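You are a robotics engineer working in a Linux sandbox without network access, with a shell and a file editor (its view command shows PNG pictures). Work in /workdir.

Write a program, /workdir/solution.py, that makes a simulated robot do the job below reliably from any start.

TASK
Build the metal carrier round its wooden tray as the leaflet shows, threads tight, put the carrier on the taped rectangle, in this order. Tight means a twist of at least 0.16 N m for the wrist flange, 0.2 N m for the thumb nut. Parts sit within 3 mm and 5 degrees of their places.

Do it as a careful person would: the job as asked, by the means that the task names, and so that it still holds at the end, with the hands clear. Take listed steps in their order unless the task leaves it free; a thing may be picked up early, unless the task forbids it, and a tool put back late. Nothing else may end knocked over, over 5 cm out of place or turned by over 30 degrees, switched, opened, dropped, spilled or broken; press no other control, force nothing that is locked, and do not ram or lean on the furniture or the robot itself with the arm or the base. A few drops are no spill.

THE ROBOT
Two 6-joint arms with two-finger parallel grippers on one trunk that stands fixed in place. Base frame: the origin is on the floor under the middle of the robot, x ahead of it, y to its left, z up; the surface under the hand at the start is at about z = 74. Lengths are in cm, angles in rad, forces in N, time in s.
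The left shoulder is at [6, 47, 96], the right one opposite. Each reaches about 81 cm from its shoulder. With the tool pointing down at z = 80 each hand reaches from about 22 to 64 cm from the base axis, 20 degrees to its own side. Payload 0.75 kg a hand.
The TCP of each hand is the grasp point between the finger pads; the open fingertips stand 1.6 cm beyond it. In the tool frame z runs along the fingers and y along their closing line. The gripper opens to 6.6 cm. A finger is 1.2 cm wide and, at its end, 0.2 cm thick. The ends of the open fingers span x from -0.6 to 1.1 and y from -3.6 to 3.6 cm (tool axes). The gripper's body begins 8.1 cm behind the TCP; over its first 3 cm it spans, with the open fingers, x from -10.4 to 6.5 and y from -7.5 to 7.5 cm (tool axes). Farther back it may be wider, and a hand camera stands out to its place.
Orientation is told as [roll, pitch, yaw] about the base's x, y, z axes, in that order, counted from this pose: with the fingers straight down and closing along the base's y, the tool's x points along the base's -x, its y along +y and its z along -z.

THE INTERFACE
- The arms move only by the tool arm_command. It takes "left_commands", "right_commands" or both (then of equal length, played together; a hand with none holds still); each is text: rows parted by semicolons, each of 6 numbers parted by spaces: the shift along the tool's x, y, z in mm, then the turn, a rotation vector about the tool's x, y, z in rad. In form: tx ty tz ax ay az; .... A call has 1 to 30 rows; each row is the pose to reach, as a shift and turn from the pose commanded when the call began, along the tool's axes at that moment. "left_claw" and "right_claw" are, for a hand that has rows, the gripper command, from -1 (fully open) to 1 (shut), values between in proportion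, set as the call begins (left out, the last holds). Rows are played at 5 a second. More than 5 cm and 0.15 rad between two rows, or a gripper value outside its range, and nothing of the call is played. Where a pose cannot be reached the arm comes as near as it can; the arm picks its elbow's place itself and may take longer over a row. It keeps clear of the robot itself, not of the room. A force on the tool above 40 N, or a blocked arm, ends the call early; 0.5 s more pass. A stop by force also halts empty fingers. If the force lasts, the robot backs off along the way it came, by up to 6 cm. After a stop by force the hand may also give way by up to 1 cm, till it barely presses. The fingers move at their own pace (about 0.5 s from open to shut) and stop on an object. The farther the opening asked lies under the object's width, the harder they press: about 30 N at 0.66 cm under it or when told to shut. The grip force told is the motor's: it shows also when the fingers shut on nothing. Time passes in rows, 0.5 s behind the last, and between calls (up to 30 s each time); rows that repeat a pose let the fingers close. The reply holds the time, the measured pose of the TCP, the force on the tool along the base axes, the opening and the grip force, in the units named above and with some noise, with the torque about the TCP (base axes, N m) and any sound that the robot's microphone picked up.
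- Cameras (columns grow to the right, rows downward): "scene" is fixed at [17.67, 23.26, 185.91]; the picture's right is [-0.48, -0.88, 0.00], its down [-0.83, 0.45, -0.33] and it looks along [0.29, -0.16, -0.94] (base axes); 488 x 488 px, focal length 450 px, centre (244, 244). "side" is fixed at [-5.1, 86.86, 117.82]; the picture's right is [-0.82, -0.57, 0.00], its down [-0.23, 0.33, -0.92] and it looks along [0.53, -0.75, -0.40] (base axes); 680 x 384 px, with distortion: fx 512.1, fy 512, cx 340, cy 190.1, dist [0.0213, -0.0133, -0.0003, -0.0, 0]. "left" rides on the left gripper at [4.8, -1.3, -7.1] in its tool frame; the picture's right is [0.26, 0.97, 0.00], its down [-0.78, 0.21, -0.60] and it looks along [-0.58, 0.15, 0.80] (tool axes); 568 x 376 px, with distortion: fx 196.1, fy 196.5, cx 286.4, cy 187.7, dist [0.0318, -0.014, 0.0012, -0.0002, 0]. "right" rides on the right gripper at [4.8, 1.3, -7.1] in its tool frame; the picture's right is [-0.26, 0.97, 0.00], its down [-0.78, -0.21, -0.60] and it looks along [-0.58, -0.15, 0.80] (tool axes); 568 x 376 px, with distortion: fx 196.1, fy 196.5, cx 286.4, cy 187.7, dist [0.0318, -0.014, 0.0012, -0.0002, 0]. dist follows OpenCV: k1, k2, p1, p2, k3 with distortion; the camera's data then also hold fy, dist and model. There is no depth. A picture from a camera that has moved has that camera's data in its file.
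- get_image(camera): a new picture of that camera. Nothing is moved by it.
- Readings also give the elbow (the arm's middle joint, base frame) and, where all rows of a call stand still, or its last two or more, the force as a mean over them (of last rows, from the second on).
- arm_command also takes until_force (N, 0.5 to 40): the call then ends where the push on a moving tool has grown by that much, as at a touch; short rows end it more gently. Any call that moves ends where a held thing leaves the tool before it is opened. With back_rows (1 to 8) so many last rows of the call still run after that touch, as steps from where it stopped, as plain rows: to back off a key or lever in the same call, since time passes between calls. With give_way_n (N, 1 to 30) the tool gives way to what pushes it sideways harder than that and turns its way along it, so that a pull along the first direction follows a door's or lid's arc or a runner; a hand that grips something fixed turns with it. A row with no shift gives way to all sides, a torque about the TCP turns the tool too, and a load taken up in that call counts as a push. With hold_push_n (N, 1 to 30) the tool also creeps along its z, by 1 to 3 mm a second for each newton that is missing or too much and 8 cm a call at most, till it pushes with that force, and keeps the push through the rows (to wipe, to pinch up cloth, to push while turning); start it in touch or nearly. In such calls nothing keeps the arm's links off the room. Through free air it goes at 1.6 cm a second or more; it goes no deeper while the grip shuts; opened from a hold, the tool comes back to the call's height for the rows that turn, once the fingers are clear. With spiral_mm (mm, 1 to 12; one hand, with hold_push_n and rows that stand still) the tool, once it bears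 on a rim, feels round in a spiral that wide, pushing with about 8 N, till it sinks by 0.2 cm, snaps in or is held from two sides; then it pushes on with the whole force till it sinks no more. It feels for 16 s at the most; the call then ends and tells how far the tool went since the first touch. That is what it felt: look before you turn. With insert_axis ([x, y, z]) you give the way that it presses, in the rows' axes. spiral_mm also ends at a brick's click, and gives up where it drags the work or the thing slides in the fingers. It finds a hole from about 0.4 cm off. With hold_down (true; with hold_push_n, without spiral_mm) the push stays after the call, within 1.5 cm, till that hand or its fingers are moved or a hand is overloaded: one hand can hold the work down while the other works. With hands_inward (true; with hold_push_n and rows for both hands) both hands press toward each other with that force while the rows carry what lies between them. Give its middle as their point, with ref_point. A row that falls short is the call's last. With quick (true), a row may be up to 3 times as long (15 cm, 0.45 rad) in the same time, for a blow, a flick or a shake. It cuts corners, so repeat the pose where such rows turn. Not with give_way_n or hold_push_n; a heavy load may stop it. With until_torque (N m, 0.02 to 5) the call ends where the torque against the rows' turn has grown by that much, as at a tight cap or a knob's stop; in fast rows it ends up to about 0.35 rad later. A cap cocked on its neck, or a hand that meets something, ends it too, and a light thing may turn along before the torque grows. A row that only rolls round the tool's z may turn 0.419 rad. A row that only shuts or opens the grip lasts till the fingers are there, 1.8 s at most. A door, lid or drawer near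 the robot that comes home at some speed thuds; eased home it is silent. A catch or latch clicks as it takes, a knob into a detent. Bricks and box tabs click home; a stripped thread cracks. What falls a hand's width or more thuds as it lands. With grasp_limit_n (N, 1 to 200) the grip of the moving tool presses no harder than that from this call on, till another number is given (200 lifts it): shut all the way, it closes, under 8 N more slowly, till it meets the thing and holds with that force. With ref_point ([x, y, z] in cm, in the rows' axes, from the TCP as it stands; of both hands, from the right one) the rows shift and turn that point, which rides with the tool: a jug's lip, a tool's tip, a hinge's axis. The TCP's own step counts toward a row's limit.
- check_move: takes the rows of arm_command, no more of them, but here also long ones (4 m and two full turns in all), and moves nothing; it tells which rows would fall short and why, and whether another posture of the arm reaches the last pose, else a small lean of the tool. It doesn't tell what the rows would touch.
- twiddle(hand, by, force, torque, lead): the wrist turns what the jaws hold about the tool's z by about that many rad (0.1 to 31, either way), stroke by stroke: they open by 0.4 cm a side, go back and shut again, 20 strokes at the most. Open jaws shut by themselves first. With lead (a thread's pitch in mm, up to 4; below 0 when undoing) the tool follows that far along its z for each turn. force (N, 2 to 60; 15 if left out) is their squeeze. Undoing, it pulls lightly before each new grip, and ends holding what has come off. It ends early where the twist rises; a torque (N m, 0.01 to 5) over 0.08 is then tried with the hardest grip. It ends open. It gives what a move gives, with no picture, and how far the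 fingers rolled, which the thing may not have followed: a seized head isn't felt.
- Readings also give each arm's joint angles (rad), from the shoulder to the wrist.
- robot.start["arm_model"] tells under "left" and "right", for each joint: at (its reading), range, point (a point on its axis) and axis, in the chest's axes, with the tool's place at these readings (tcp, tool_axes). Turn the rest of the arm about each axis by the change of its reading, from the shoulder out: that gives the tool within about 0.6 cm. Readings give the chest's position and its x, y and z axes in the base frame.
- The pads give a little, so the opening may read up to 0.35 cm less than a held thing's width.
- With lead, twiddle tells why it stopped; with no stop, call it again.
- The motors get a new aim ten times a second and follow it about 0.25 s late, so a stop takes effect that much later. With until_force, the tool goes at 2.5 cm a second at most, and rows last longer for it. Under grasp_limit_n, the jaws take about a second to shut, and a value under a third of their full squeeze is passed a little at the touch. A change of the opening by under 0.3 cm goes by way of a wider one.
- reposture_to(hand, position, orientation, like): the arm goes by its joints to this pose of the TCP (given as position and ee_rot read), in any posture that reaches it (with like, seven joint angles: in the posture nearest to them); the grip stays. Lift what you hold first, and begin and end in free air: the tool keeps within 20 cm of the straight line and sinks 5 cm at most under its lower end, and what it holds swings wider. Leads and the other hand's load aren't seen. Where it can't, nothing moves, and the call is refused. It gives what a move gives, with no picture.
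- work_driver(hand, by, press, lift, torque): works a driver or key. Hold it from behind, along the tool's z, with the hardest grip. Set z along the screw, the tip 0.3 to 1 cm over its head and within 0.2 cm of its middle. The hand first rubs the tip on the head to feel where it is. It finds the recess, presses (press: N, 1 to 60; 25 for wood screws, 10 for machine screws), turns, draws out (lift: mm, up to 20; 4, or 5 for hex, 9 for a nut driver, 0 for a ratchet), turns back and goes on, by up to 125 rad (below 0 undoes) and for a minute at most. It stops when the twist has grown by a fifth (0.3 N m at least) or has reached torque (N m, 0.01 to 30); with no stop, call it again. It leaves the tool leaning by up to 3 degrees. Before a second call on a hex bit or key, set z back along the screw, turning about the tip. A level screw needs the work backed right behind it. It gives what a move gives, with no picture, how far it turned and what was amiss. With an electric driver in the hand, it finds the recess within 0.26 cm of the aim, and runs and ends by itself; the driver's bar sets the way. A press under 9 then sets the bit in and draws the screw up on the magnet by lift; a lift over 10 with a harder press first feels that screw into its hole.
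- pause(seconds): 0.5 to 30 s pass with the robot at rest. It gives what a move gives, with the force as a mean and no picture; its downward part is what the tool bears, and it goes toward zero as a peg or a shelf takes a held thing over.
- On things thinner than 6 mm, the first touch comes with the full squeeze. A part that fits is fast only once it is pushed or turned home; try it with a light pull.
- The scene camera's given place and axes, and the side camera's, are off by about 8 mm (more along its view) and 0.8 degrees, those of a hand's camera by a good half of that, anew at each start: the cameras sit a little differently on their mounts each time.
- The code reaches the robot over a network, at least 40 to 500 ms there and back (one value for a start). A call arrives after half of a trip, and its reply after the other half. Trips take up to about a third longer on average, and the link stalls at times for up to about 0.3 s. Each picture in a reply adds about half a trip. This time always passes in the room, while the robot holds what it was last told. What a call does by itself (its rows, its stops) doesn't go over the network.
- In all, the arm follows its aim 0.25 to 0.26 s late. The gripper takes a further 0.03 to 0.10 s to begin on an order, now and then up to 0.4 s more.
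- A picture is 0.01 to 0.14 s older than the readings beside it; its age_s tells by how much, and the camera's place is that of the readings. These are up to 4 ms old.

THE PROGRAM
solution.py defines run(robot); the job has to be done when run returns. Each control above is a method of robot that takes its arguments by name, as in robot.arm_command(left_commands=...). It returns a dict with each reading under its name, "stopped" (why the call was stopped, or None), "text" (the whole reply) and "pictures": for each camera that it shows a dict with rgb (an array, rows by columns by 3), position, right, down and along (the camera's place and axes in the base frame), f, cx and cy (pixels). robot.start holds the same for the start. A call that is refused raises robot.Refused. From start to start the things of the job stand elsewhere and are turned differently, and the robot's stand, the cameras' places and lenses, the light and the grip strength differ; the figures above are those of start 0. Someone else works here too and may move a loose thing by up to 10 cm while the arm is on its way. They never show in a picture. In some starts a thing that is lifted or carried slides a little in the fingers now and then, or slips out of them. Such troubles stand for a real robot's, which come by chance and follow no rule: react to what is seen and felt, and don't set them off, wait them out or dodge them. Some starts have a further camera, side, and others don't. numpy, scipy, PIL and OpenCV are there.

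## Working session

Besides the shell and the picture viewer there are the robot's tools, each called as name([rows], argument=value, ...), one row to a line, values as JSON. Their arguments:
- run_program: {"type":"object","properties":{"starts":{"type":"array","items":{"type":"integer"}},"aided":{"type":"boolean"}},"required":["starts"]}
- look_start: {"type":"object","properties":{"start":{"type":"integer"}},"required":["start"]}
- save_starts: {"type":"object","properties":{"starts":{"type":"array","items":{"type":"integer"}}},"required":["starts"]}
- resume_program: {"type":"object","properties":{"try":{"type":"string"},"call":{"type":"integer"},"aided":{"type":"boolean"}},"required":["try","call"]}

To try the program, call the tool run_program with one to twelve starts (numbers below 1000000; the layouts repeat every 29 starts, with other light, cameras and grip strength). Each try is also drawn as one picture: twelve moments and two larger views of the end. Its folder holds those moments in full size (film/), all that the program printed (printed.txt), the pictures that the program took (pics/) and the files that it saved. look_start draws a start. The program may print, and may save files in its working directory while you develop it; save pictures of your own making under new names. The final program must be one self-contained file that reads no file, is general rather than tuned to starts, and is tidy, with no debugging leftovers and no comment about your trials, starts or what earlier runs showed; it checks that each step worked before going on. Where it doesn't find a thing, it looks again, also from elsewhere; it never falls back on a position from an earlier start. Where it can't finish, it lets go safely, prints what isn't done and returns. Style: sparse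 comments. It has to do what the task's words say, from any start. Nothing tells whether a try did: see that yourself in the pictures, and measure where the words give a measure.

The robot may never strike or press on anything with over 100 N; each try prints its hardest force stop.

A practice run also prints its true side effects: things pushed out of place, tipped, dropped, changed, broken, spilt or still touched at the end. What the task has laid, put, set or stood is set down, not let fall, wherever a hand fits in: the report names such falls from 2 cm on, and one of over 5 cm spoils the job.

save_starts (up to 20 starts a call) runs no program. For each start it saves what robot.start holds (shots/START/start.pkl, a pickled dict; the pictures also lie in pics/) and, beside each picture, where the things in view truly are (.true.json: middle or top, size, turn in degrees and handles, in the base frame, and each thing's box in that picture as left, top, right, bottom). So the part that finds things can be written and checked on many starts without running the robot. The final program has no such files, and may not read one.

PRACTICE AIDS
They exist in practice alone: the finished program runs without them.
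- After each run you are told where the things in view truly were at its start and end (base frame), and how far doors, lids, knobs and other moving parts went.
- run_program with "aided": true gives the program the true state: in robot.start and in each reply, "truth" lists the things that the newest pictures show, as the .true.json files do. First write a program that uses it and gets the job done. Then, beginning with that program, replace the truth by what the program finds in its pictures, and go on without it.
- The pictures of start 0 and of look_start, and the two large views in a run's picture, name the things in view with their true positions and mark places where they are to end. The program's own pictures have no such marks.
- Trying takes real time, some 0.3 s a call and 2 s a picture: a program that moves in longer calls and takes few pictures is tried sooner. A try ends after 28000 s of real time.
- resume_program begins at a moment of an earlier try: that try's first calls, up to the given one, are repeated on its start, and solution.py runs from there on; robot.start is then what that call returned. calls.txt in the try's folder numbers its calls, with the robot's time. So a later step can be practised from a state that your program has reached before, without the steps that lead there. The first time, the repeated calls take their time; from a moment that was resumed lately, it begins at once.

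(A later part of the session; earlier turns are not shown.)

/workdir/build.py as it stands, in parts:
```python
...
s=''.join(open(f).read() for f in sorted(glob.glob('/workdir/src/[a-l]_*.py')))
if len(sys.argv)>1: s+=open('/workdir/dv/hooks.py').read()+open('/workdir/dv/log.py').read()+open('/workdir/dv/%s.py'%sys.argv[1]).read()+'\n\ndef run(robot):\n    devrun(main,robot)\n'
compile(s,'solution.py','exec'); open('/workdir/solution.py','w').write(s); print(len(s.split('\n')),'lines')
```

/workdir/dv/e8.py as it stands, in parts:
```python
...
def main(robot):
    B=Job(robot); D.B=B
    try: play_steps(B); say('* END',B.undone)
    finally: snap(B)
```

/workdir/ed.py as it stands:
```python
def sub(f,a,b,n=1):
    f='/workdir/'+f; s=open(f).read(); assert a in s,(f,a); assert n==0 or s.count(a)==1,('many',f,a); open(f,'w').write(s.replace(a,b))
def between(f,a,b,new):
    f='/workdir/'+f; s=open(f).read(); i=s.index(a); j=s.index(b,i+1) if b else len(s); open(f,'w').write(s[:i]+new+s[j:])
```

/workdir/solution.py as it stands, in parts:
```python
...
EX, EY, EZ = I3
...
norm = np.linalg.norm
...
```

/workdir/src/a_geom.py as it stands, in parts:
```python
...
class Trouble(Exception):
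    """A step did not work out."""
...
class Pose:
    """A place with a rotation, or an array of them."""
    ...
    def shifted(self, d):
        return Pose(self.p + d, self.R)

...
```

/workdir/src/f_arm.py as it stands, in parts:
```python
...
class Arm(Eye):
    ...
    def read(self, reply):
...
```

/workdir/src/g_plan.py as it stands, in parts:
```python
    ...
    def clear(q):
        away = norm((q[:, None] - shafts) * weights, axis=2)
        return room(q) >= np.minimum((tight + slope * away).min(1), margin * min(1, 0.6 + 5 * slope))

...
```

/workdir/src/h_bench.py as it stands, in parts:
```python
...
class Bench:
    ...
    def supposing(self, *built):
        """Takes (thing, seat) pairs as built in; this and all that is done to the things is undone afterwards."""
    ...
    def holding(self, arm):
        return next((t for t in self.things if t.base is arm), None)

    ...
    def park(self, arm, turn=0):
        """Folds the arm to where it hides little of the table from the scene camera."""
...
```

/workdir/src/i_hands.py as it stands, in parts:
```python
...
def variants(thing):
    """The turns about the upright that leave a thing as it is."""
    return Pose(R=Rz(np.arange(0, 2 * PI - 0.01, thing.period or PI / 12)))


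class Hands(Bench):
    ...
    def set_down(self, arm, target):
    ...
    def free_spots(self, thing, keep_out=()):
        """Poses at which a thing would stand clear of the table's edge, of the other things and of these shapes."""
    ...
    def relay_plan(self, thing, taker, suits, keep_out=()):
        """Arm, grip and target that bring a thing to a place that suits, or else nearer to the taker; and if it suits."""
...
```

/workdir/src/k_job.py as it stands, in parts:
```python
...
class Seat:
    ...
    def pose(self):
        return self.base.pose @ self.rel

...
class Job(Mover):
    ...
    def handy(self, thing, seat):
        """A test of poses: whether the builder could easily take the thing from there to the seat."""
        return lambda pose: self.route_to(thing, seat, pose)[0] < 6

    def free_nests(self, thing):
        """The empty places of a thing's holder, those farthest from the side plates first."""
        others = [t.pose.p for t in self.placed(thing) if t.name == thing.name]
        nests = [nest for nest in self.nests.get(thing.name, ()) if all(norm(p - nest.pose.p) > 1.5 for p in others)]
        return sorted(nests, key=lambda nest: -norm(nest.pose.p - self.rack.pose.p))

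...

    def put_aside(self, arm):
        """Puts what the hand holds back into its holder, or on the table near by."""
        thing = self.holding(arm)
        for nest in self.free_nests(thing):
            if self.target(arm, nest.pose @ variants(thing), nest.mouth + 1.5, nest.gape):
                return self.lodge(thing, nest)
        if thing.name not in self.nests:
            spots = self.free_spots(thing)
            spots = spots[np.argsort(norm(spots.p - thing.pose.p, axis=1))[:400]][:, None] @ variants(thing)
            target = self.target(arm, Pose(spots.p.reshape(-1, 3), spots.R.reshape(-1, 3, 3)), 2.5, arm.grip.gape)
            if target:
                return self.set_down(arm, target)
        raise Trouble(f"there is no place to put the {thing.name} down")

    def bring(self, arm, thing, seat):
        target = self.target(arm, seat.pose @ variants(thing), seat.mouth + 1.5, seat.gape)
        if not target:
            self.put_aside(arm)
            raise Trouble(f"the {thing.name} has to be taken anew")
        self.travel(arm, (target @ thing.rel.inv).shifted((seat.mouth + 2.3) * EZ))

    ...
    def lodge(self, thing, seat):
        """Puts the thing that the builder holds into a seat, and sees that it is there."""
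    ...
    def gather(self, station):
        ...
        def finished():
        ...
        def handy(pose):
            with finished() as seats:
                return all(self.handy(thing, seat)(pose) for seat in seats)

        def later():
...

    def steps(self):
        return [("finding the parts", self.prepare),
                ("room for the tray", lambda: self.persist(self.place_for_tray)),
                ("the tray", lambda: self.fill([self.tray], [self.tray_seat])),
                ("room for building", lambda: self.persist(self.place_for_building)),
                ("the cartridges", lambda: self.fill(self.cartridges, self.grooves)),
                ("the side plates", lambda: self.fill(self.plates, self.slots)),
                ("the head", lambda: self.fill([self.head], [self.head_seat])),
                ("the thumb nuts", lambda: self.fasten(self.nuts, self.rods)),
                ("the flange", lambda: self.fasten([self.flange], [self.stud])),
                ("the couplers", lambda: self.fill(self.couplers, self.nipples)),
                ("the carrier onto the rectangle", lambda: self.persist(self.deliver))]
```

```bash
cd /workdir && cat src/f_arm.py; cat dry.py t4.py | head -150
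```

```text
# ---------------------------------------------------------------- the arms

LOW = vec(-1.7, -1.2, 0.55, -1.6, 0.14, -2.93)
HIGH = vec(1.9, 1.15, 2.7, 1.6, 1.95, 2.93)
OPEN, HEAVY, HEAVY_REACH = 6.6, 2.0, 65.0
STIFFNESS = vec(np.inf, 16000, 40000, np.inf, 5000, np.inf)
SUBSETS = grid(*[(0, 1)] * 6)[1:]


class Arm(Eye):
    """An arm with its hand camera; x[:6] are the errors of its joint readings."""
    DOUBT = vec(0.012, 0.012, 0.015, 0.05, 0.05, 0.08, 0.4, 0.45, 0.45, 0.006, 0.006, 0.006)

    def __init__(self, robot, name):
        self.robot, self.name, self.snapped = robot, name, False
        self.read(robot.start)
        self.load, self.stick, self.unsure = 0.0, np.zeros(6), spread(*[0] * 6, 0.0005, 0.002, *[0.001] * 4)
        self.guess_aim(chain(name, self.q + self.lead(self.q, 0))[0], 0.15)
        picture = robot.start["pictures"].get(name) or robot.get_image(camera=name)["pictures"][name]
        super().__init__(name, self.told.inv @ View(picture).told)

    def read(self, reply):
        roll, pitch, yaw = reply[self.name + "_ee_rot"]
        self.told = Pose(reply[self.name + "_position"], Rz(yaw) @ Ry(pitch) @ Rx(roll) @ DOWN)
        self.q, self.width = joints(self.name, self.told), reply[self.name + "_gripper_width"]
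        self.reply, self.squeeze = reply, reply[self.name + "_finger_force"]
        self.twist = -self.told.R[:, 2] @ reply[self.name + "_moment"]
        sounds = reply.get("heard") or ""
        self.snapped = (self.snapped or "snap" in sounds or "click" in sounds) and "pop" not in sounds

    def angles_of(self, view):
        self.q = joints(self.name, view.told @ self.mount.inv)
        return self.q

    def camera(self, q):
        tool, axes, points = chain(self.name, q + self.x[:6])
        cam = tool @ self.mount.nudged(self.x[6:])
        return cam, np.c_[np.c_[np.cross(axes, cam.p - points), axes].T, both(tool.R)]

    @property
    def angles(self):
        return self.q + self.x[:6]

    @property
    def pose(self):
        return chain(self.name, self.angles)[0]

    def radius(self, T):
        return norm((T.p - SHOULDER[self.name])[..., :2], axis=-1)

    def strain(self, T, load=0.0):
        """How awkward these tool poses are for the arm; infinite where it cannot take them."""
        q = joints(self.name, T) - self.x[:6]
        reach = stretch(self.name, T)
        reach = np.maximum(reach, np.sqrt(UPPER ** 2 + FORE ** 2 + 2 * UPPER * FORE * np.cos(q[..., 2] - CRANK)))
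        cost = (np.maximum(reach - 52, 0) / 4) ** 2 + 2 * np.maximum(reach - 57, 0) ** 2 + 0.5 * q[..., 3] ** 2
        cost += (np.maximum(0.6 - q[..., 4], 0) / 0.35) ** 2 + (np.maximum(np.abs(q[..., 5]) - 2.4, 0) / 0.6) ** 2
        cost += (load > HEAVY) * (np.maximum(self.radius(T) + 3 - HEAVY_REACH, 0) / 1.5) ** 2
        return np.where(np.all((q > LOW) & (q < HIGH), -1) & (reach < 59.3), cost, np.inf)

    def lead(self, q, way):
        """By how much the aims must lead the joints, against weight and friction, to move them that way."""
        tool, axes, points = chain(self.name, q)
        out = Rz(SIGN[self.name] * q[..., 0])[..., :1]
        levers = (np.stack([points[..., 2, :], points[..., 3, :], tool.p], -2) - SHOULDER[self.name]) @ out
        loads = levers[..., 0] @ np.array([(0, 0.016, -0.04, 0, 0, 0), (0, 0.016, 0.052, 0, -0.1, 0),
                                           (0, 0.009, -0.012, 0, 0.1, 0)])
        sag = vec(0, 0.6, -3, 0, 0, 0) - vec(0, 16, 2.6, 0, 1.6, 0) * loads
        stick = vec(2.4, 8.7, 4.5, 3, 4, 2.8) + vec(0, 7, 2.3, 0, 0, 0) * loads
        bend = self.load * np.cross(axes, tool.p[..., None, :] - points)[..., 2] / STIFFNESS
        return (sag + way * stick) / 1000 + way * self.stick + bend

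    def guess_aim(self, aim, doubt):
        """The readings do not tell the pose last commanded, so it is estimated along with the friction."""
        self.aim = aim
        self.unsure[:6], self.unsure[:, :6] = 0, 0
        self.unsure[:6, :6] = spread(*[doubt] * 3, *[doubt / 40] * 3)

    def learn(self):
        """Takes in where the joints that moved last have stopped, with nothing in the tool's way."""
        q, way = joints(self.name, self.aim), self.way
        tool, axes, points = chain(self.name, q)
        back = np.linalg.inv(np.c_[np.cross(axes, tool.p - points), axes].T)
        H, moved = np.c_[-back, np.diag(way)], way != 0
        S = (H @ self.unsure @ H.T + back @ spread(*[0.07] * 3, *[0.0025] * 3) @ back.T + 2e-6 * np.eye(6))[moved][:, moved]
        miss = (q - self.lead(self.q, way) - self.q)[moved]
        surprise = miss @ np.linalg.solve(S, miss)
        if surprise > 30:
            self.unsure[:6, :6] += spread(*[0.05] * 3, *[0.001] * 3)
        gain = self.unsure @ H[moved].T @ np.linalg.inv(S) / max(1, surprise / 30)
        step = gain @ miss
        self.aim, self.stick = self.aim.nudged(step[:6]), self.stick + step[6:]
        self.unsure = self.unsure - gain @ H[moved] @ self.unsure + spread(*[0.005] * 3, *[1e-4] * 3, *[1e-5] * 6)

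    def play(self, aims, opening=None, **options):
        """Sends aims, as the motors read them; tells whether all of them were played."""
        if opening is not None:
            options[self.name + "_claw"] = float(np.clip(1 - 2 * opening / OPEN, -1, 1))
        for i in range(0, len(aims.p), 30):
            rel, end = self.aim.inv @ aims[i:i + 30], aims[i:i + 30][-1]
            turns = log(rel.R)
            turns -= 2 * PI * unit(turns) * (np.cumsum(norm(np.diff(turns, axis=0, prepend=0), axis=1) > PI) % 2)[:, None]
            rows = ";".join(" ".join(f"{v:.5f}" for v in row) for row in np.c_[10 * rel.p, turns])
            self.read(self.robot.arm_command(**{self.name + "_commands": rows}, **options))
            if "now the measured" in self.reply["text"]:
                self.guess_aim(self.told, 0.1)
                return False
            if self.reply["stopped"] or "out of reach" in self.reply["text"]:
                self.guess_aim(self.told, 0.5)
                return False
            carry = np.eye(12)
            carry[:6, :6] = lever(end.p - self.aim.p)
            self.aim, self.unsure = end, carry @ self.unsure @ carry.T
        return True

    def follow(self, legs, step=3.2, free=True, **options):
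        """Goes along runs of joint angles; free says that the tool meets nothing on the way."""
        rows, last = [], joints(self.name, self.aim)
        for leg in legs:
            way = np.diff(leg, axis=0)
            way = np.sign(way) * (np.abs(way) * len(way) > 0.0008)
            q = leg - self.x[:6]
            aims = np.r_[[last], q + self.lead(q, np.r_[way[:1], way])]
            aims[:, 2] = np.maximum(aims[:, 2], 0.5)
            T = chain(self.name, aims)[0]
            d = T[1:].minus(T[:-1])
            most = np.r_[3.2, np.full(len(way), step)]
            pace = np.max([norm(d[:, :3], axis=1) / most, norm(d[:, 3:], axis=1) / np.minimum(0.135, 0.07 * most),
                           np.abs(np.diff(aims[:, :3], axis=0)).max(1) / np.minimum(0.1, 0.035 * most)], 0)
            s = np.r_[0, np.cumsum(pace + 1e-9)]
            n = int(s[-1]) + 1
            marks = np.linspace(0, s[-1], n + 1)[1:]
            if n > 2:
                marks = np.interp(np.r_[np.arange(0.5, n), n], np.arange(n + 1), np.r_[0, marks])
            rows += [[np.interp(m, s, column) for column in aims.T] for m in marks]
            last = aims[-1]
        before = self.angles
        done = self.play(chain(self.name, np.array(rows + rows[-1:]))[0], **options)
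        far = np.abs(leg[-1] - leg[-8:][0]) > 0.004
        self.way = way[-1] * far * done * ((self.angles - before) * way[-1] > 0.003 if len(legs) == 1 else 1)
        if free:
            self.learn()
        return done

    def straight(self, goal, start=None):
        start = start or self.pose
        d = goal.minus(start)
        count = 2 + int(norm(d[:3]) / 0.4 + norm(d[3:]) / 0.03)
        return joints(self.name, start.nudged(np.linspace(0, 1, count)[:, None] * d))

    def line(self, goal, step=1.5, **options):
        if stretch(self.name, goal) > 60:
            raise Trouble(f"the {self.name} arm does not reach far enough")
        return self.follow([self.straight(goal)], step, **options)

    def rise(self, height, step=0.8):
        """Goes straight up, and inward as far as the arm's length and strength demand."""
        goal = self.pose.shifted(height * EZ)
        while stretch(self.name, goal) > 59.5 or self.load > HEAVY and self.radius(goal) > HEAVY_REACH:
            goal = goal.shifted(0.1 * unit((SHOULDER[self.name] - goal.p) * (1, 1, 0)))
        return self.line(goal, step, free=False)

    def settle(self, goal, points=(TIP,), within=0.07, height=0.15, tries=5, hover=0.0, lean=0.02):
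        """Brings points of the tool to where the goal has them, by as few joints as will do.

        With hover it stays that much higher, so that a dip takes the points there.
        """
        urge = np.zeros(6)
        for i in range(tries + 1):
            q = self.angles
            tool, axes, hubs = chain(self.name, q)
            shifts = np.r_[np.cross(axes[:, None], tool(points) - hubs[:, None]), [tool(points) - goal(points)]]
            up = shifts[..., 2].mean(1)
            A = np.c_[shifts[..., :2].reshape(7, -1) / within, np.r_[axes, [tool.minus(goal)[3:]]] / lean]
            A = np.c_[A - bool(hover) * np.outer(up / up[1], A[1]), (up - hover * (np.arange(7) == 6)) / height]
            slope, miss = A[:6], A[6]
            if np.abs(miss).max() < 1:
                return True
            if i < tries:
                some = SUBSETS[:, :, None] * slope
                steps = -np.linalg.solve(some @ some.swapaxes(1, 2) + 400 * np.eye(6), some @ miss[:, None])[..., 0]
                left, scatter = np.abs(miss + steps @ slope), SUBSETS @ np.square(0.002 * norm(slope, axis=1))
                step = steps[np.argmin(scatter + np.square(left).sum(1) + 100 * np.maximum(left.max(1) - 0.8, 0))]
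                self.follow([np.array([q, q + step + urge * np.sign(step)])], 1.5)
                urge = np.minimum(urge + 0.001, 0.004) * ((self.angles - q) * step < 0.25 * step ** 2)
        return False

    def dip(self, z, step=0.3):
        """Goes up or down to a height by the shoulder alone; friction holds the other joints."""
        q, swing = self.angles, (self.pose.p[2] - z) / self.radius(self.pose)
        return self.follow([np.array([q, q + swing * np.eye(6)[1]])], step, free=swing < 0)

    def rest(self, rows=2, opening=None, **options):
        """Lets each joint rest in the middle of its friction."""
        aim = chain(self.name, self.q + self.lead(self.q, 0))[0]
        d = aim.minus(self.aim)
        n = 1 + int(norm(d[:3]) / 3 + norm(d[3:]) / 0.1)
        return self.play(self.aim.nudged(np.minimum(np.arange(1, n + rows) / n, 1)[:, None] * d), opening, **options)

    def jaws(self, opening, rows=3, **options):
        return self.rest(rows, opening, **options)

    def bear(self, load):
        """Takes a change of the weight in the hand into account."""
        self.load = load
        self.unsure[:3, :3] += spread(0.02, 0.02, 0.08)

    def press(self, force):
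        """Pushes straight down with about that force."""
        self.load -= force
        self.follow([np.array([self.angles, self.angles + (0, 0.001, 0.001, 0, 0, 0)])], free=False)
        self.load += force

    def sway(self, turns):
        """Swings the aim about the wrist by these small turns, a row for each."""
        wrist = Pose(self.aim.p - WRIST * self.aim.R[:, 2])
        return self.play(wrist @ Pose(R=exp(turns)) @ wrist.inv @ self.aim)

    @property
    def spun(self):
        return SIGN[self.name] * self.q[5]

    def roll(self, angle, step=0.4, still=2, about=0.0, **options):
        """Turns the tool about its own axis, or one that lies so far beside it along the pads."""
        n = 1 + int(abs(angle) / step)
        turns = Pose(about * EX, Rz(angle * np.minimum(np.arange(1, n + 1 + still) / n, 1)))
        return self.play(self.aim @ turns @ Pose(-about * EX), **options)
# kinematic dry run of the planners on the true layouts
from dev import *
import lay,ba,traceback
from lay import layout,panel,put,uv
def dry(s,verbose=False,jitter=0,seed=0):
    st=start(s); L=layout(s); log_=[]; rs=np.random.default_rng(seed)
    class R: start=st; Refused=ValueError
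    B=Job(R()); rect=L['rectangle'][0]; x,y=rect.p[:2]
    B.table=vec((x-15.3,y-31),(x+55.5,y-31),(x+55.5,y+97),(x-15.3,y+97))
    cnt={}
    for t in B.things:
        if t.name in L:
            T=L[t.name][cnt.get(t.name,0)]; cnt[t.name]=cnt.get(t.name,0)+1
            if t.name=='pad' and T.R[1,0]>0: T=T@Pose(R=Rz(PI))
            t.stand(T)
    B.leaflet.stand(flat(x+36,y+30,0))
    if jitter:
        t=B.loose()[rs.integers(6)]; sp=B.free_spots(t); d=norm(sp.p-t.pose.p,axis=1); sp=sp[(d<10)&(d>4)]
        if len(sp.p): t.stand(sp[rs.integers(len(sp.p))])
    stat=dict(rows=0,maxs=0)
    for a in B.arms:
        a.cov=a.cov*1e-3
        a.learn=lambda:None
        def play(aims,opening=None,a=a,**o):
            stat['rows']+=len(aims.p)+2.5; a.aim=aims[-1]
            if opening is not None: a.width=opening if opening>0 else a.pending; a.squeeze=30*(opening==0)
            return True
        def follow(legs,step=3.2,free=True,a=a,f=a.follow,**o):
            assert all(np.isfinite(l).all() for l in legs); f(legs,step,False); a.q=legs[-1][-1]; stat['maxs']=max(stat['maxs'],stretch(a.name,chain(a.name,np.vstack(legs))[0]).max()); return True
        a.play=play; a.follow=follow
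    def come_to(arm,thing,grip,f=B.come_to):
        arm.pending=grip.width; R=grip.held.R
        log_.append('%s:%s%s%s'%(arm.name[0].upper(),thing.name[:4],'/%d'%round(np.degrees(np.arcsin(R[2,0]))) if abs(R[2,0])>.01 else '','s%d'%round(np.degrees(grip.skew))+('e%.0f'%abs(grip.pose(grip.pad)[1])) if grip.skew and thing.name!='carrier' else '')+'(%.0f)'%grip.cost); f(arm,thing,grip)
    B.come_to=come_to; B.picture=lambda e:None; B.spot=B.measure=lambda *a,**k:True; B.review=lambda:None; B.confirm=lambda t:True
    B.screw=B.tighten=lambda *a:None; B.click=lambda a,s:setattr(a,"snapped",True) or True; B.prepare=lambda:None; B.feel=lambda *a:None
    shots=[]; trails=[]
    def snap(n):
        im=panel(rect,[(t.name,t.pose) for t in B.placed()],'%d %s'%(s,n))
        for T in trails: put(im,*T,col=(0,0,255),fill=False)
        trails.clear(); shots.append(im)
    def sd(arm,target,f=B.set_down): trails.append((B.holding(arm).name,target)); f(arm,target)
    B.set_down=sd
    def rec(tr): log_.append('!'+str(tr)); raise tr
    B.recover=rec
    t0=time.process_time()
    try:
        for n,f in B.steps():
            f(); log_.append('|')
            if n=='room for building': log_.append('S2(%.0f,%.0f,%.0f)'%(*B.carrier.pose.p[:2],np.degrees(B.carrier.pose.yaw)))
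            if n in('room for building','the couplers'): snap(n)
    except Exception as e:
        log_.append('FAIL '+n+' '+repr(e)); snap('fail')
        if not isinstance(e,Trouble) or verbose: traceback.print_exc()
    print(s,'cpu %.0f t %.0f maxs %.1f'%(time.process_time()-t0,stat['rows']*.2,stat['maxs']),' '.join(log_).replace('| |','|'),flush=True)
    return shots,B
if __name__=='__main__':
    from multiprocessing import Pool
    S=[int(a) for a in sys.argv[1:]] or range(29)
    def one(s): return dry(s,len(S)==1)[0]
    with Pool(2) as P: out=P.map(one,S,1)
    mont([i for o in out for i in (o+o)[:2]],4 if len(S)<15 else 6,'v/a.png',1 if len(S)<15 else .8)
from dry import *
f=Hands.relay_plan
def rp(self,thing,taker,suits,keep_out=()):
    r=f(self,thing,taker,suits,keep_out)
    u=[len(self.usable(a,thing,k[thing.name],thing.pose).cost) for a in self.arms for k in (GRIPS,FETCHING)]
    print('  plan',thing.name,thing.pose.p[:2].round(0),u,r[1],r[0] and (r[0][0].name,round(np.degrees(np.arcsin(r[0][1].held.R[2,0]))),r[0][2].p[:2].round(0)),'built' if self.plates[0].base is self.carrier else '',len(keep_out))
    return r
Hands.relay_plan=rp
for s in map(int,sys.argv[1:]): dry(s)
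```

```bash
cd /workdir && cat > /tmp/p.py <<'E'
from ed import *
sub('src/k_job.py','''            with finished() as seats:
                return self.relay_plan(thing, self.builder, self.handy(thing, seats[0]))
''','''            twins = [t for t in self.things if t.name == thing.name and t is not thing]
            with finished() as seats, self.supposing(*zip(twins, seats)):
                return self.relay_plan(thing, self.builder, self.handy(thing, seats[-1]))
''')
E
cp /tmp/p.py p_.py && python p_.py && python t4.py 20 2>&1 | sed -e 's/L:cart[^ ]* //g' | tail -30
```

```text
  plan head [ 72. -29.] [0, 0, 1, 20] True ('right', -45, array([35., -4.])) built 0
  plan flange [62. 11.] [0, 24, 0, 0] True ('left', 35, array([51., 34.])) built 0
  plan nut [ 55. -31.] [0, 0, 22, 138] True ('right', -15, array([31.,  2.])) built 0
  plan coupler [62. 26.] [0, 81, 0, 0] True ('left', 25, array([55., 30.])) built 0
  plan coupler [60.  6.] [0, 0, 0, 0] False None built 0
  plan coupler [60.  6.] [0, 19, 0, 0] True ('left', -40, array([55., 30.]))  12
  plan nut [28.  7.] [22, 85, 23, 54] True ('left', 0, array([31., 32.]))  12
  plan head [ 72. -29.] [0, 0, 1, 20] True ('right', -45, array([35., -4.])) built 0
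  plan flange [62. 11.] [0, 24, 0, 0] True ('left', 35, array([51., 34.])) built 0
  plan nut [ 55. -31.] [0, 0, 22, 138] True ('right', -15, array([31.,  2.])) built 0
  plan coupler [62. 26.] [0, 81, 0, 0] True ('left', 25, array([55., 30.])) built 0
  plan head [ 72. -29.] [0, 0, 1, 20] True ('right', -45, array([35., -4.])) built 0
  plan nut [ 55. -31.] [0, 0, 22, 138] True ('right', -15, array([31.,  2.])) built 0
  plan flange [62. 11.] [0, 24, 0, 0] True ('left', 35, array([51., 34.])) built 0
  plan coupler [62. 26.] [0, 81, 0, 0] True ('left', 25, array([55., 30.])) built 0
20 cpu 7 t 723 maxs 57.9 | L:tray/15(0) | L:coup/-40(2) L:nut(0) R:carr(1) | S2(41,18,-117) | L:plat/-15(1) L:plat/30(2) | R:head/-45(23) L:head/-15(1) | L:nut(0) R:nut/-15(0) L:nut(0) | L:flan/35(1) L:flan(0) | L:coup(0) L:coup/25(0) L:coup(0) | R:carr/15(1) |
```

```bash
cd /workdir && cat > p_.py <<'E'
from ed import *
between('src/k_job.py','    def put_aside(self, arm):','    def bring(','''    def put_aside(self, arm, anyhow=False):
        """Puts what the hand holds back into its holder, or on the table near by."""
        thing = self.holding(arm)
        for nest in self.free_nests(thing) * (not anyhow):
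            if self.target(arm, nest.pose @ variants(thing), nest.mouth + 1.5, nest.gape):
                return self.lodge(thing, nest)
        if anyhow or thing.name not in self.nests:
            spots = self.free_spots(thing).shifted(0.95 * (thing in self.cartridges) * EZ)
            spots = spots[np.argsort(norm(spots.p - thing.pose.p, axis=1))[:400]][:, None] @ variants(thing)
            target = self.target(arm, Pose(spots.p.reshape(-1, 3), spots.R.reshape(-1, 3, 3)), 2.5, arm.grip.gape)
            if target:
                return self.set_down(arm, target)
        raise Trouble(f"there is no place to put the {thing.name} down")

''')
s=open('src/k_job.py').read()
s=s.replace('''    def steps(self):
''','''    def withdraw(self):
        """Puts down what the hands still hold, and takes them clear."""
        for arm in self.arms:
            for anyhow in (False, True):
                with contextlib.suppress(Trouble, self.robot.Refused):
                    if self.holding(arm):
                        self.put_aside(arm, anyhow)
        for arm in self.arms:
            with contextlib.suppress(Trouble, self.robot.Refused):
                self.park(arm)

    def steps(self):
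''')
open('src/k_job.py','w').write(s)
open('src/l_run.py','w').write('''

def run(robot):
    job = Job(robot)
    steps = job.steps()
    for i, (_, step) in enumerate(steps):
        try:
            step()
        except (Trouble, robot.Refused) as trouble:
            job.undone += [f"{', '.join(name for name, _ in steps[i:])} ({trouble})"]
            break
    job.withdraw()
    print("Not done: " + "; ".join(job.undone) if job.undone else "The carrier is built and stands on the rectangle.")
''')
E
python p_.py; grep -n "def between" -A8 ed.py; sed -n '/def put_aside/,/def watch/p' src/k_job.py; cat build.py; cat src/e_world.py
```

```text
3:def between(f,a,b,new):
4-    f='/workdir/'+f; s=open(f).read(); i=s.index(a); j=s.index(b,i+1) if b else len(s); open(f,'w').write(s[:i]+new+s[j:])
    def put_aside(self, arm, anyhow=False):
        """Puts what the hand holds back into its holder, or on the table near by."""
        thing = self.holding(arm)
        for nest in self.free_nests(thing) * (not anyhow):
            if self.target(arm, nest.pose @ variants(thing), nest.mouth + 1.5, nest.gape):
                return self.lodge(thing, nest)
        if anyhow or thing.name not in self.nests:
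            spots = self.free_spots(thing).shifted(0.95 * (thing in self.cartridges) * EZ)
            spots = spots[np.argsort(norm(spots.p - thing.pose.p, axis=1))[:400]][:, None] @ variants(thing)
            target = self.target(arm, Pose(spots.p.reshape(-1, 3), spots.R.reshape(-1, 3, 3)), 2.5, arm.grip.gape)
            if target:
                return self.set_down(arm, target)
        raise Trouble(f"there is no place to put the {thing.name} down")

    def bring(self, arm, thing, seat):
        target = self.target(arm, seat.pose @ variants(thing), seat.mouth + 1.5, seat.gape)
        if not target:
            self.put_aside(arm)
            raise Trouble(f"the {thing.name} has to be taken anew")
        self.travel(arm, (target @ thing.rel.inv).shifted((seat.mouth + 2.3) * EZ))

    def watch(self, arm, thing):
import sys,glob
s=''.join(open(f).read() for f in sorted(glob.glob('/workdir/src/[a-l]_*.py')))
if len(sys.argv)>1: s+=open('/workdir/dv/hooks.py').read()+open('/workdir/dv/log.py').read()+open('/workdir/dv/%s.py'%sys.argv[1]).read()+'\n\ndef run(robot):\n    devrun(main,robot)\n'
compile(s,'solution.py','exec'); open('/workdir/solution.py','w').write(s); print(len(s.split('\n')),'lines')


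# ---------------------------------------------------------------- things and cameras

class Mark:
    """Where a thing stands on the table, for as long as nothing moves it."""
    LOOSE = spread(3, 3, 0.01, 0.001, 0.001, 0.3)

    def __init__(self, pose, shift=0.3, turn=0.03):
        self.first = self.pose = flat(*pose.p[:2], pose.yaw)
        self.cov = spread(shift, shift, 0.01, 0.001, 0.001, turn)


class Thing:
    """A part. It stands on the table at its mark, or rides on its base (a hand or another thing) at rel.

    Home is where it ought to ride, and play the covariance of rel about that.
    """

    def __init__(self, name, shape, period, weight):
        self.name, self.shape, self.period, self.weight = name, shape, period, weight
        self.base = self.rel = self.home = self.mark = self.play = self.last = self.origin = None
        self.radius = norm(np.abs(shape.boxes).sum(1), axis=1).max() if len(shape.boxes) else 0.0

    @property
    def stack(self):
        """The things that it rides on, from the bottom up, and itself."""
        return (self.base.stack if isinstance(self.base, Thing) else []) + [self]

    @property
    def known(self):
        return bool(self.stack[0].mark or self.stack[0].base)

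    @property
    def pose(self):
        return self.mark.pose if self.base is None else self.base.pose @ self.rel

    def put(self, pose):
        if self.base is None:
            self.mark.pose = pose
        else:
            self.rel = self.base.pose.inv @ pose

    def stand(self, pose, shift=0.3, turn=0.03):
        self.base, self.mark = None, Mark(pose, shift, turn)

    def ride(self, base, rel, play):
        self.base, self.rel, self.home, self.play, self.mark = base, rel, rel, play, None

    def lose(self):
        self.last = self.pose.p
        self.base = self.mark = None

    def on(self, other):
        return other in self.stack or self.stack[0].base is other


class Eye:
    """The scene camera, with what is known of its errors: x[6:] nudges it."""
    DOUBT = vec(*[1e-3] * 6, 1.0, 1.0, 1.8, 0.012, 0.012, 0.012)

    def __init__(self, name, mount):
        self.name, self.mount, self.x, self.cov = name, mount, np.zeros(12), spread(*self.DOUBT)

    def angles_of(self, view):
        return np.zeros(6)

    def camera(self, q):
        """The camera's pose, and how each error nudges it."""
        return self.mount.nudged(self.x[6:]), np.c_[np.zeros((6, 6)), np.eye(6)]


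class Sighting:
    """What one picture says of a mark, or of the fingers where there is none."""

    def __init__(self, view, mark, fit):
        self.eye, self.q, self.mark = view.eye, view.q, mark
        self.rel, self.weight = fit.verdict()

    def terms(self):
        """The miss, and its slopes by the eye's errors and by the mark's pose."""
        cam, J = self.eye.camera(self.q)
        if self.mark is None:
            pose, J[:, :6] = chain(self.eye.name, self.q + self.eye.x[:6])[0], 0
        else:
            pose = self.mark.pose
        into = both(cam.R.T)
        return (cam.inv @ pose).minus(self.rel), -into @ lever(pose.p - cam.p) @ J, into


def adjust(eyes, sightings, rounds=2):
    """Finds the errors of arms and cameras, and the marks, that agree best with all sightings."""
    marks = list({id(s.mark): s.mark for s in sightings if s.mark}.values())
    ends = np.cumsum([0] + [12] * len(eyes) + [6] * len(marks))
    slot = {id(o): np.arange(a, b) for o, a, b in zip(eyes + marks, ends, ends[1:])}
    prior = 1 / np.concatenate([e.DOUBT ** 2 for e in eyes] + [np.diag(Mark.LOOSE)] * len(marks))
    for again in range(rounds):
        H = np.diag(prior)
        b = -prior * np.concatenate([e.x for e in eyes] + [m.pose.minus(m.first) for m in marks])
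        for s in sightings:
            miss, J, by_mark = s.terms()
            at = slot[id(s.eye)]
            if s.mark:
                J, at = np.c_[J, by_mark], np.r_[at, slot[id(s.mark)]]
            s.miss = miss @ s.weight @ miss
            W = s.weight / (1 + s.miss / 15) if again or hasattr(s, "used") else s.weight
            H[np.ix_(at, at)] += J.T @ W @ J
            b[at] -= J.T @ W @ miss
            s.used = True
        cov = np.linalg.inv(H)
        step = cov @ b
        for o in eyes + marks:
            at = slot[id(o)]
            o.cov = cov[np.ix_(at, at)]
            if o in eyes:
                o.x = o.x + step[at]
            else:
                o.pose = o.pose.nudged(step[at])


def reconcile(things, views, fits):
    """Puts things where their plays and the (view, thing, fit) triples agree best, in the frame of the last view."""
    slot = {o: slice(6 * i, 6 * i + 6) for i, o in enumerate(things + views)}
    terms = []

    def term(miss, weight, *parts):
        J = np.zeros((6, 6 * len(slot)))
        for o, part in parts:
            J[:, slot[o]] = part
        terms.append((J, miss, weight))

    for view in views:
        term(np.zeros(6), spread(*[2.5] * 3, *[100] * 3) * (1e6 if view is views[-1] else 1), (view, np.eye(6)))
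    for t in things:
        if t.base is None:
            term(np.zeros(6), spread(6, 6, 12, 300, 300, 120), (t, np.eye(6)))
        else:
            base = [(t.base, -lever(t.pose.p - t.base.pose.p))] * (t.base in things)
            term(t.pose.minus(t.base.pose @ t.home), np.linalg.inv(turned(t.play, t.base.pose.R)), (t, np.eye(6)), *base)
    for view, t, fit in fits:
        cam, (rel, weight) = view.eye.camera(view.q)[0], fit.verdict()
        term(t.pose.minus(cam @ rel), turned(weight, cam.R), (t, np.eye(6)), (view, -lever(t.pose.p - cam.p)))
    step = -np.linalg.solve(sum(J.T @ W @ J for J, _, W in terms), sum(J.T @ W @ miss for J, miss, W in terms))
    for t, pose in [(t, t.pose.nudged(step[slot[t]])) for t in things]:
        t.put(pose)
        if isinstance(t.base, Arm):
            t.home = t.rel
```

```bash
cd /workdir && sed -i "s/try: play_steps(B); say('\* END',B.undone)/try: play_steps(B); B.withdraw(); say('* END',B.undone)/" dv/e8.py && cat dv/e8.py && python build.py e8 && (python dry.py 4 6 12 15 2>&1 | sed -e 's/L:cart[^ ]* //g' | cut -c1-260)
```

```text
def rec(B,trouble,f=Job.recover):
    D.cpu+=1
    if D.cpu>12 or D.t>2700: say('* TROUBLE',trouble); raise RuntimeError('stop')
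    f(B,trouble)
Job.recover=rec
def main(robot):
    B=Job(robot); D.B=B
    try: play_steps(B); B.withdraw(); say('* END',B.undone)
    finally: snap(B)
2755 lines
4 cpu 8 t 695 maxs 57.9 | L:tray(0) | L:head/15(0) L:carr(1) | S2(41,24,-90) | L:plat/15(1) L:plat/45(5) | L:head(0) | L:nut/-30(1) L:nut(0) R:nut/-15(0) L:nut(0) | L:flan/35(1) L:flan(0) | L:coup(2) R:coup/-30(1) L:coup(0) | R:carr/-15(2) |
6 cpu 12 t 740 maxs 58.3 | L:tray/30(2) | L:nut(0) L:coup/-15(0) L:carr(1) | S2(35,9,33) | L:plat/-15(1) L:plat/30(2) | R:head(0) L:head/45(7) | L:nut(0) R:nut(0) L:nut(2) | L:flan/-55(4) L:flan(0) | L:coup/15(0) L:coup(0) R:coup/-30(1) L:coup(2) | R:carr/30(3
12 cpu 7 t 724 maxs 56.3 | L:tray/-15(0) | L:nut/15(0) R:carr(1) | S2(37,17,-100) | L:plat(1) L:plat/15(1) | R:head(1) L:head/-15(0) | L:nut(0) R:nut(0) L:nut(0) | L:flan/-30(1) L:flan(0) | L:coup/25(0) L:coup(0) R:coup/35(1) L:coup(0) | R:carr/15(1) |
15 cpu 14 t 856 maxs 58.8 | R:flan/15(0) R:nut/-30(1) R:carr/-15(1) | L:tray/-45(2) | L:flan(0) L:nut(0) R:carr/15(1) | S2(40,8,-139) | L:plat/-15(1) L:plat/-30(2) | R:head/-15(0) R:head/30(2) L:head/41(18) L:head(0) | L:nut(0) R:nut/15(0) L:nut/-40(2) L:nut(0
```

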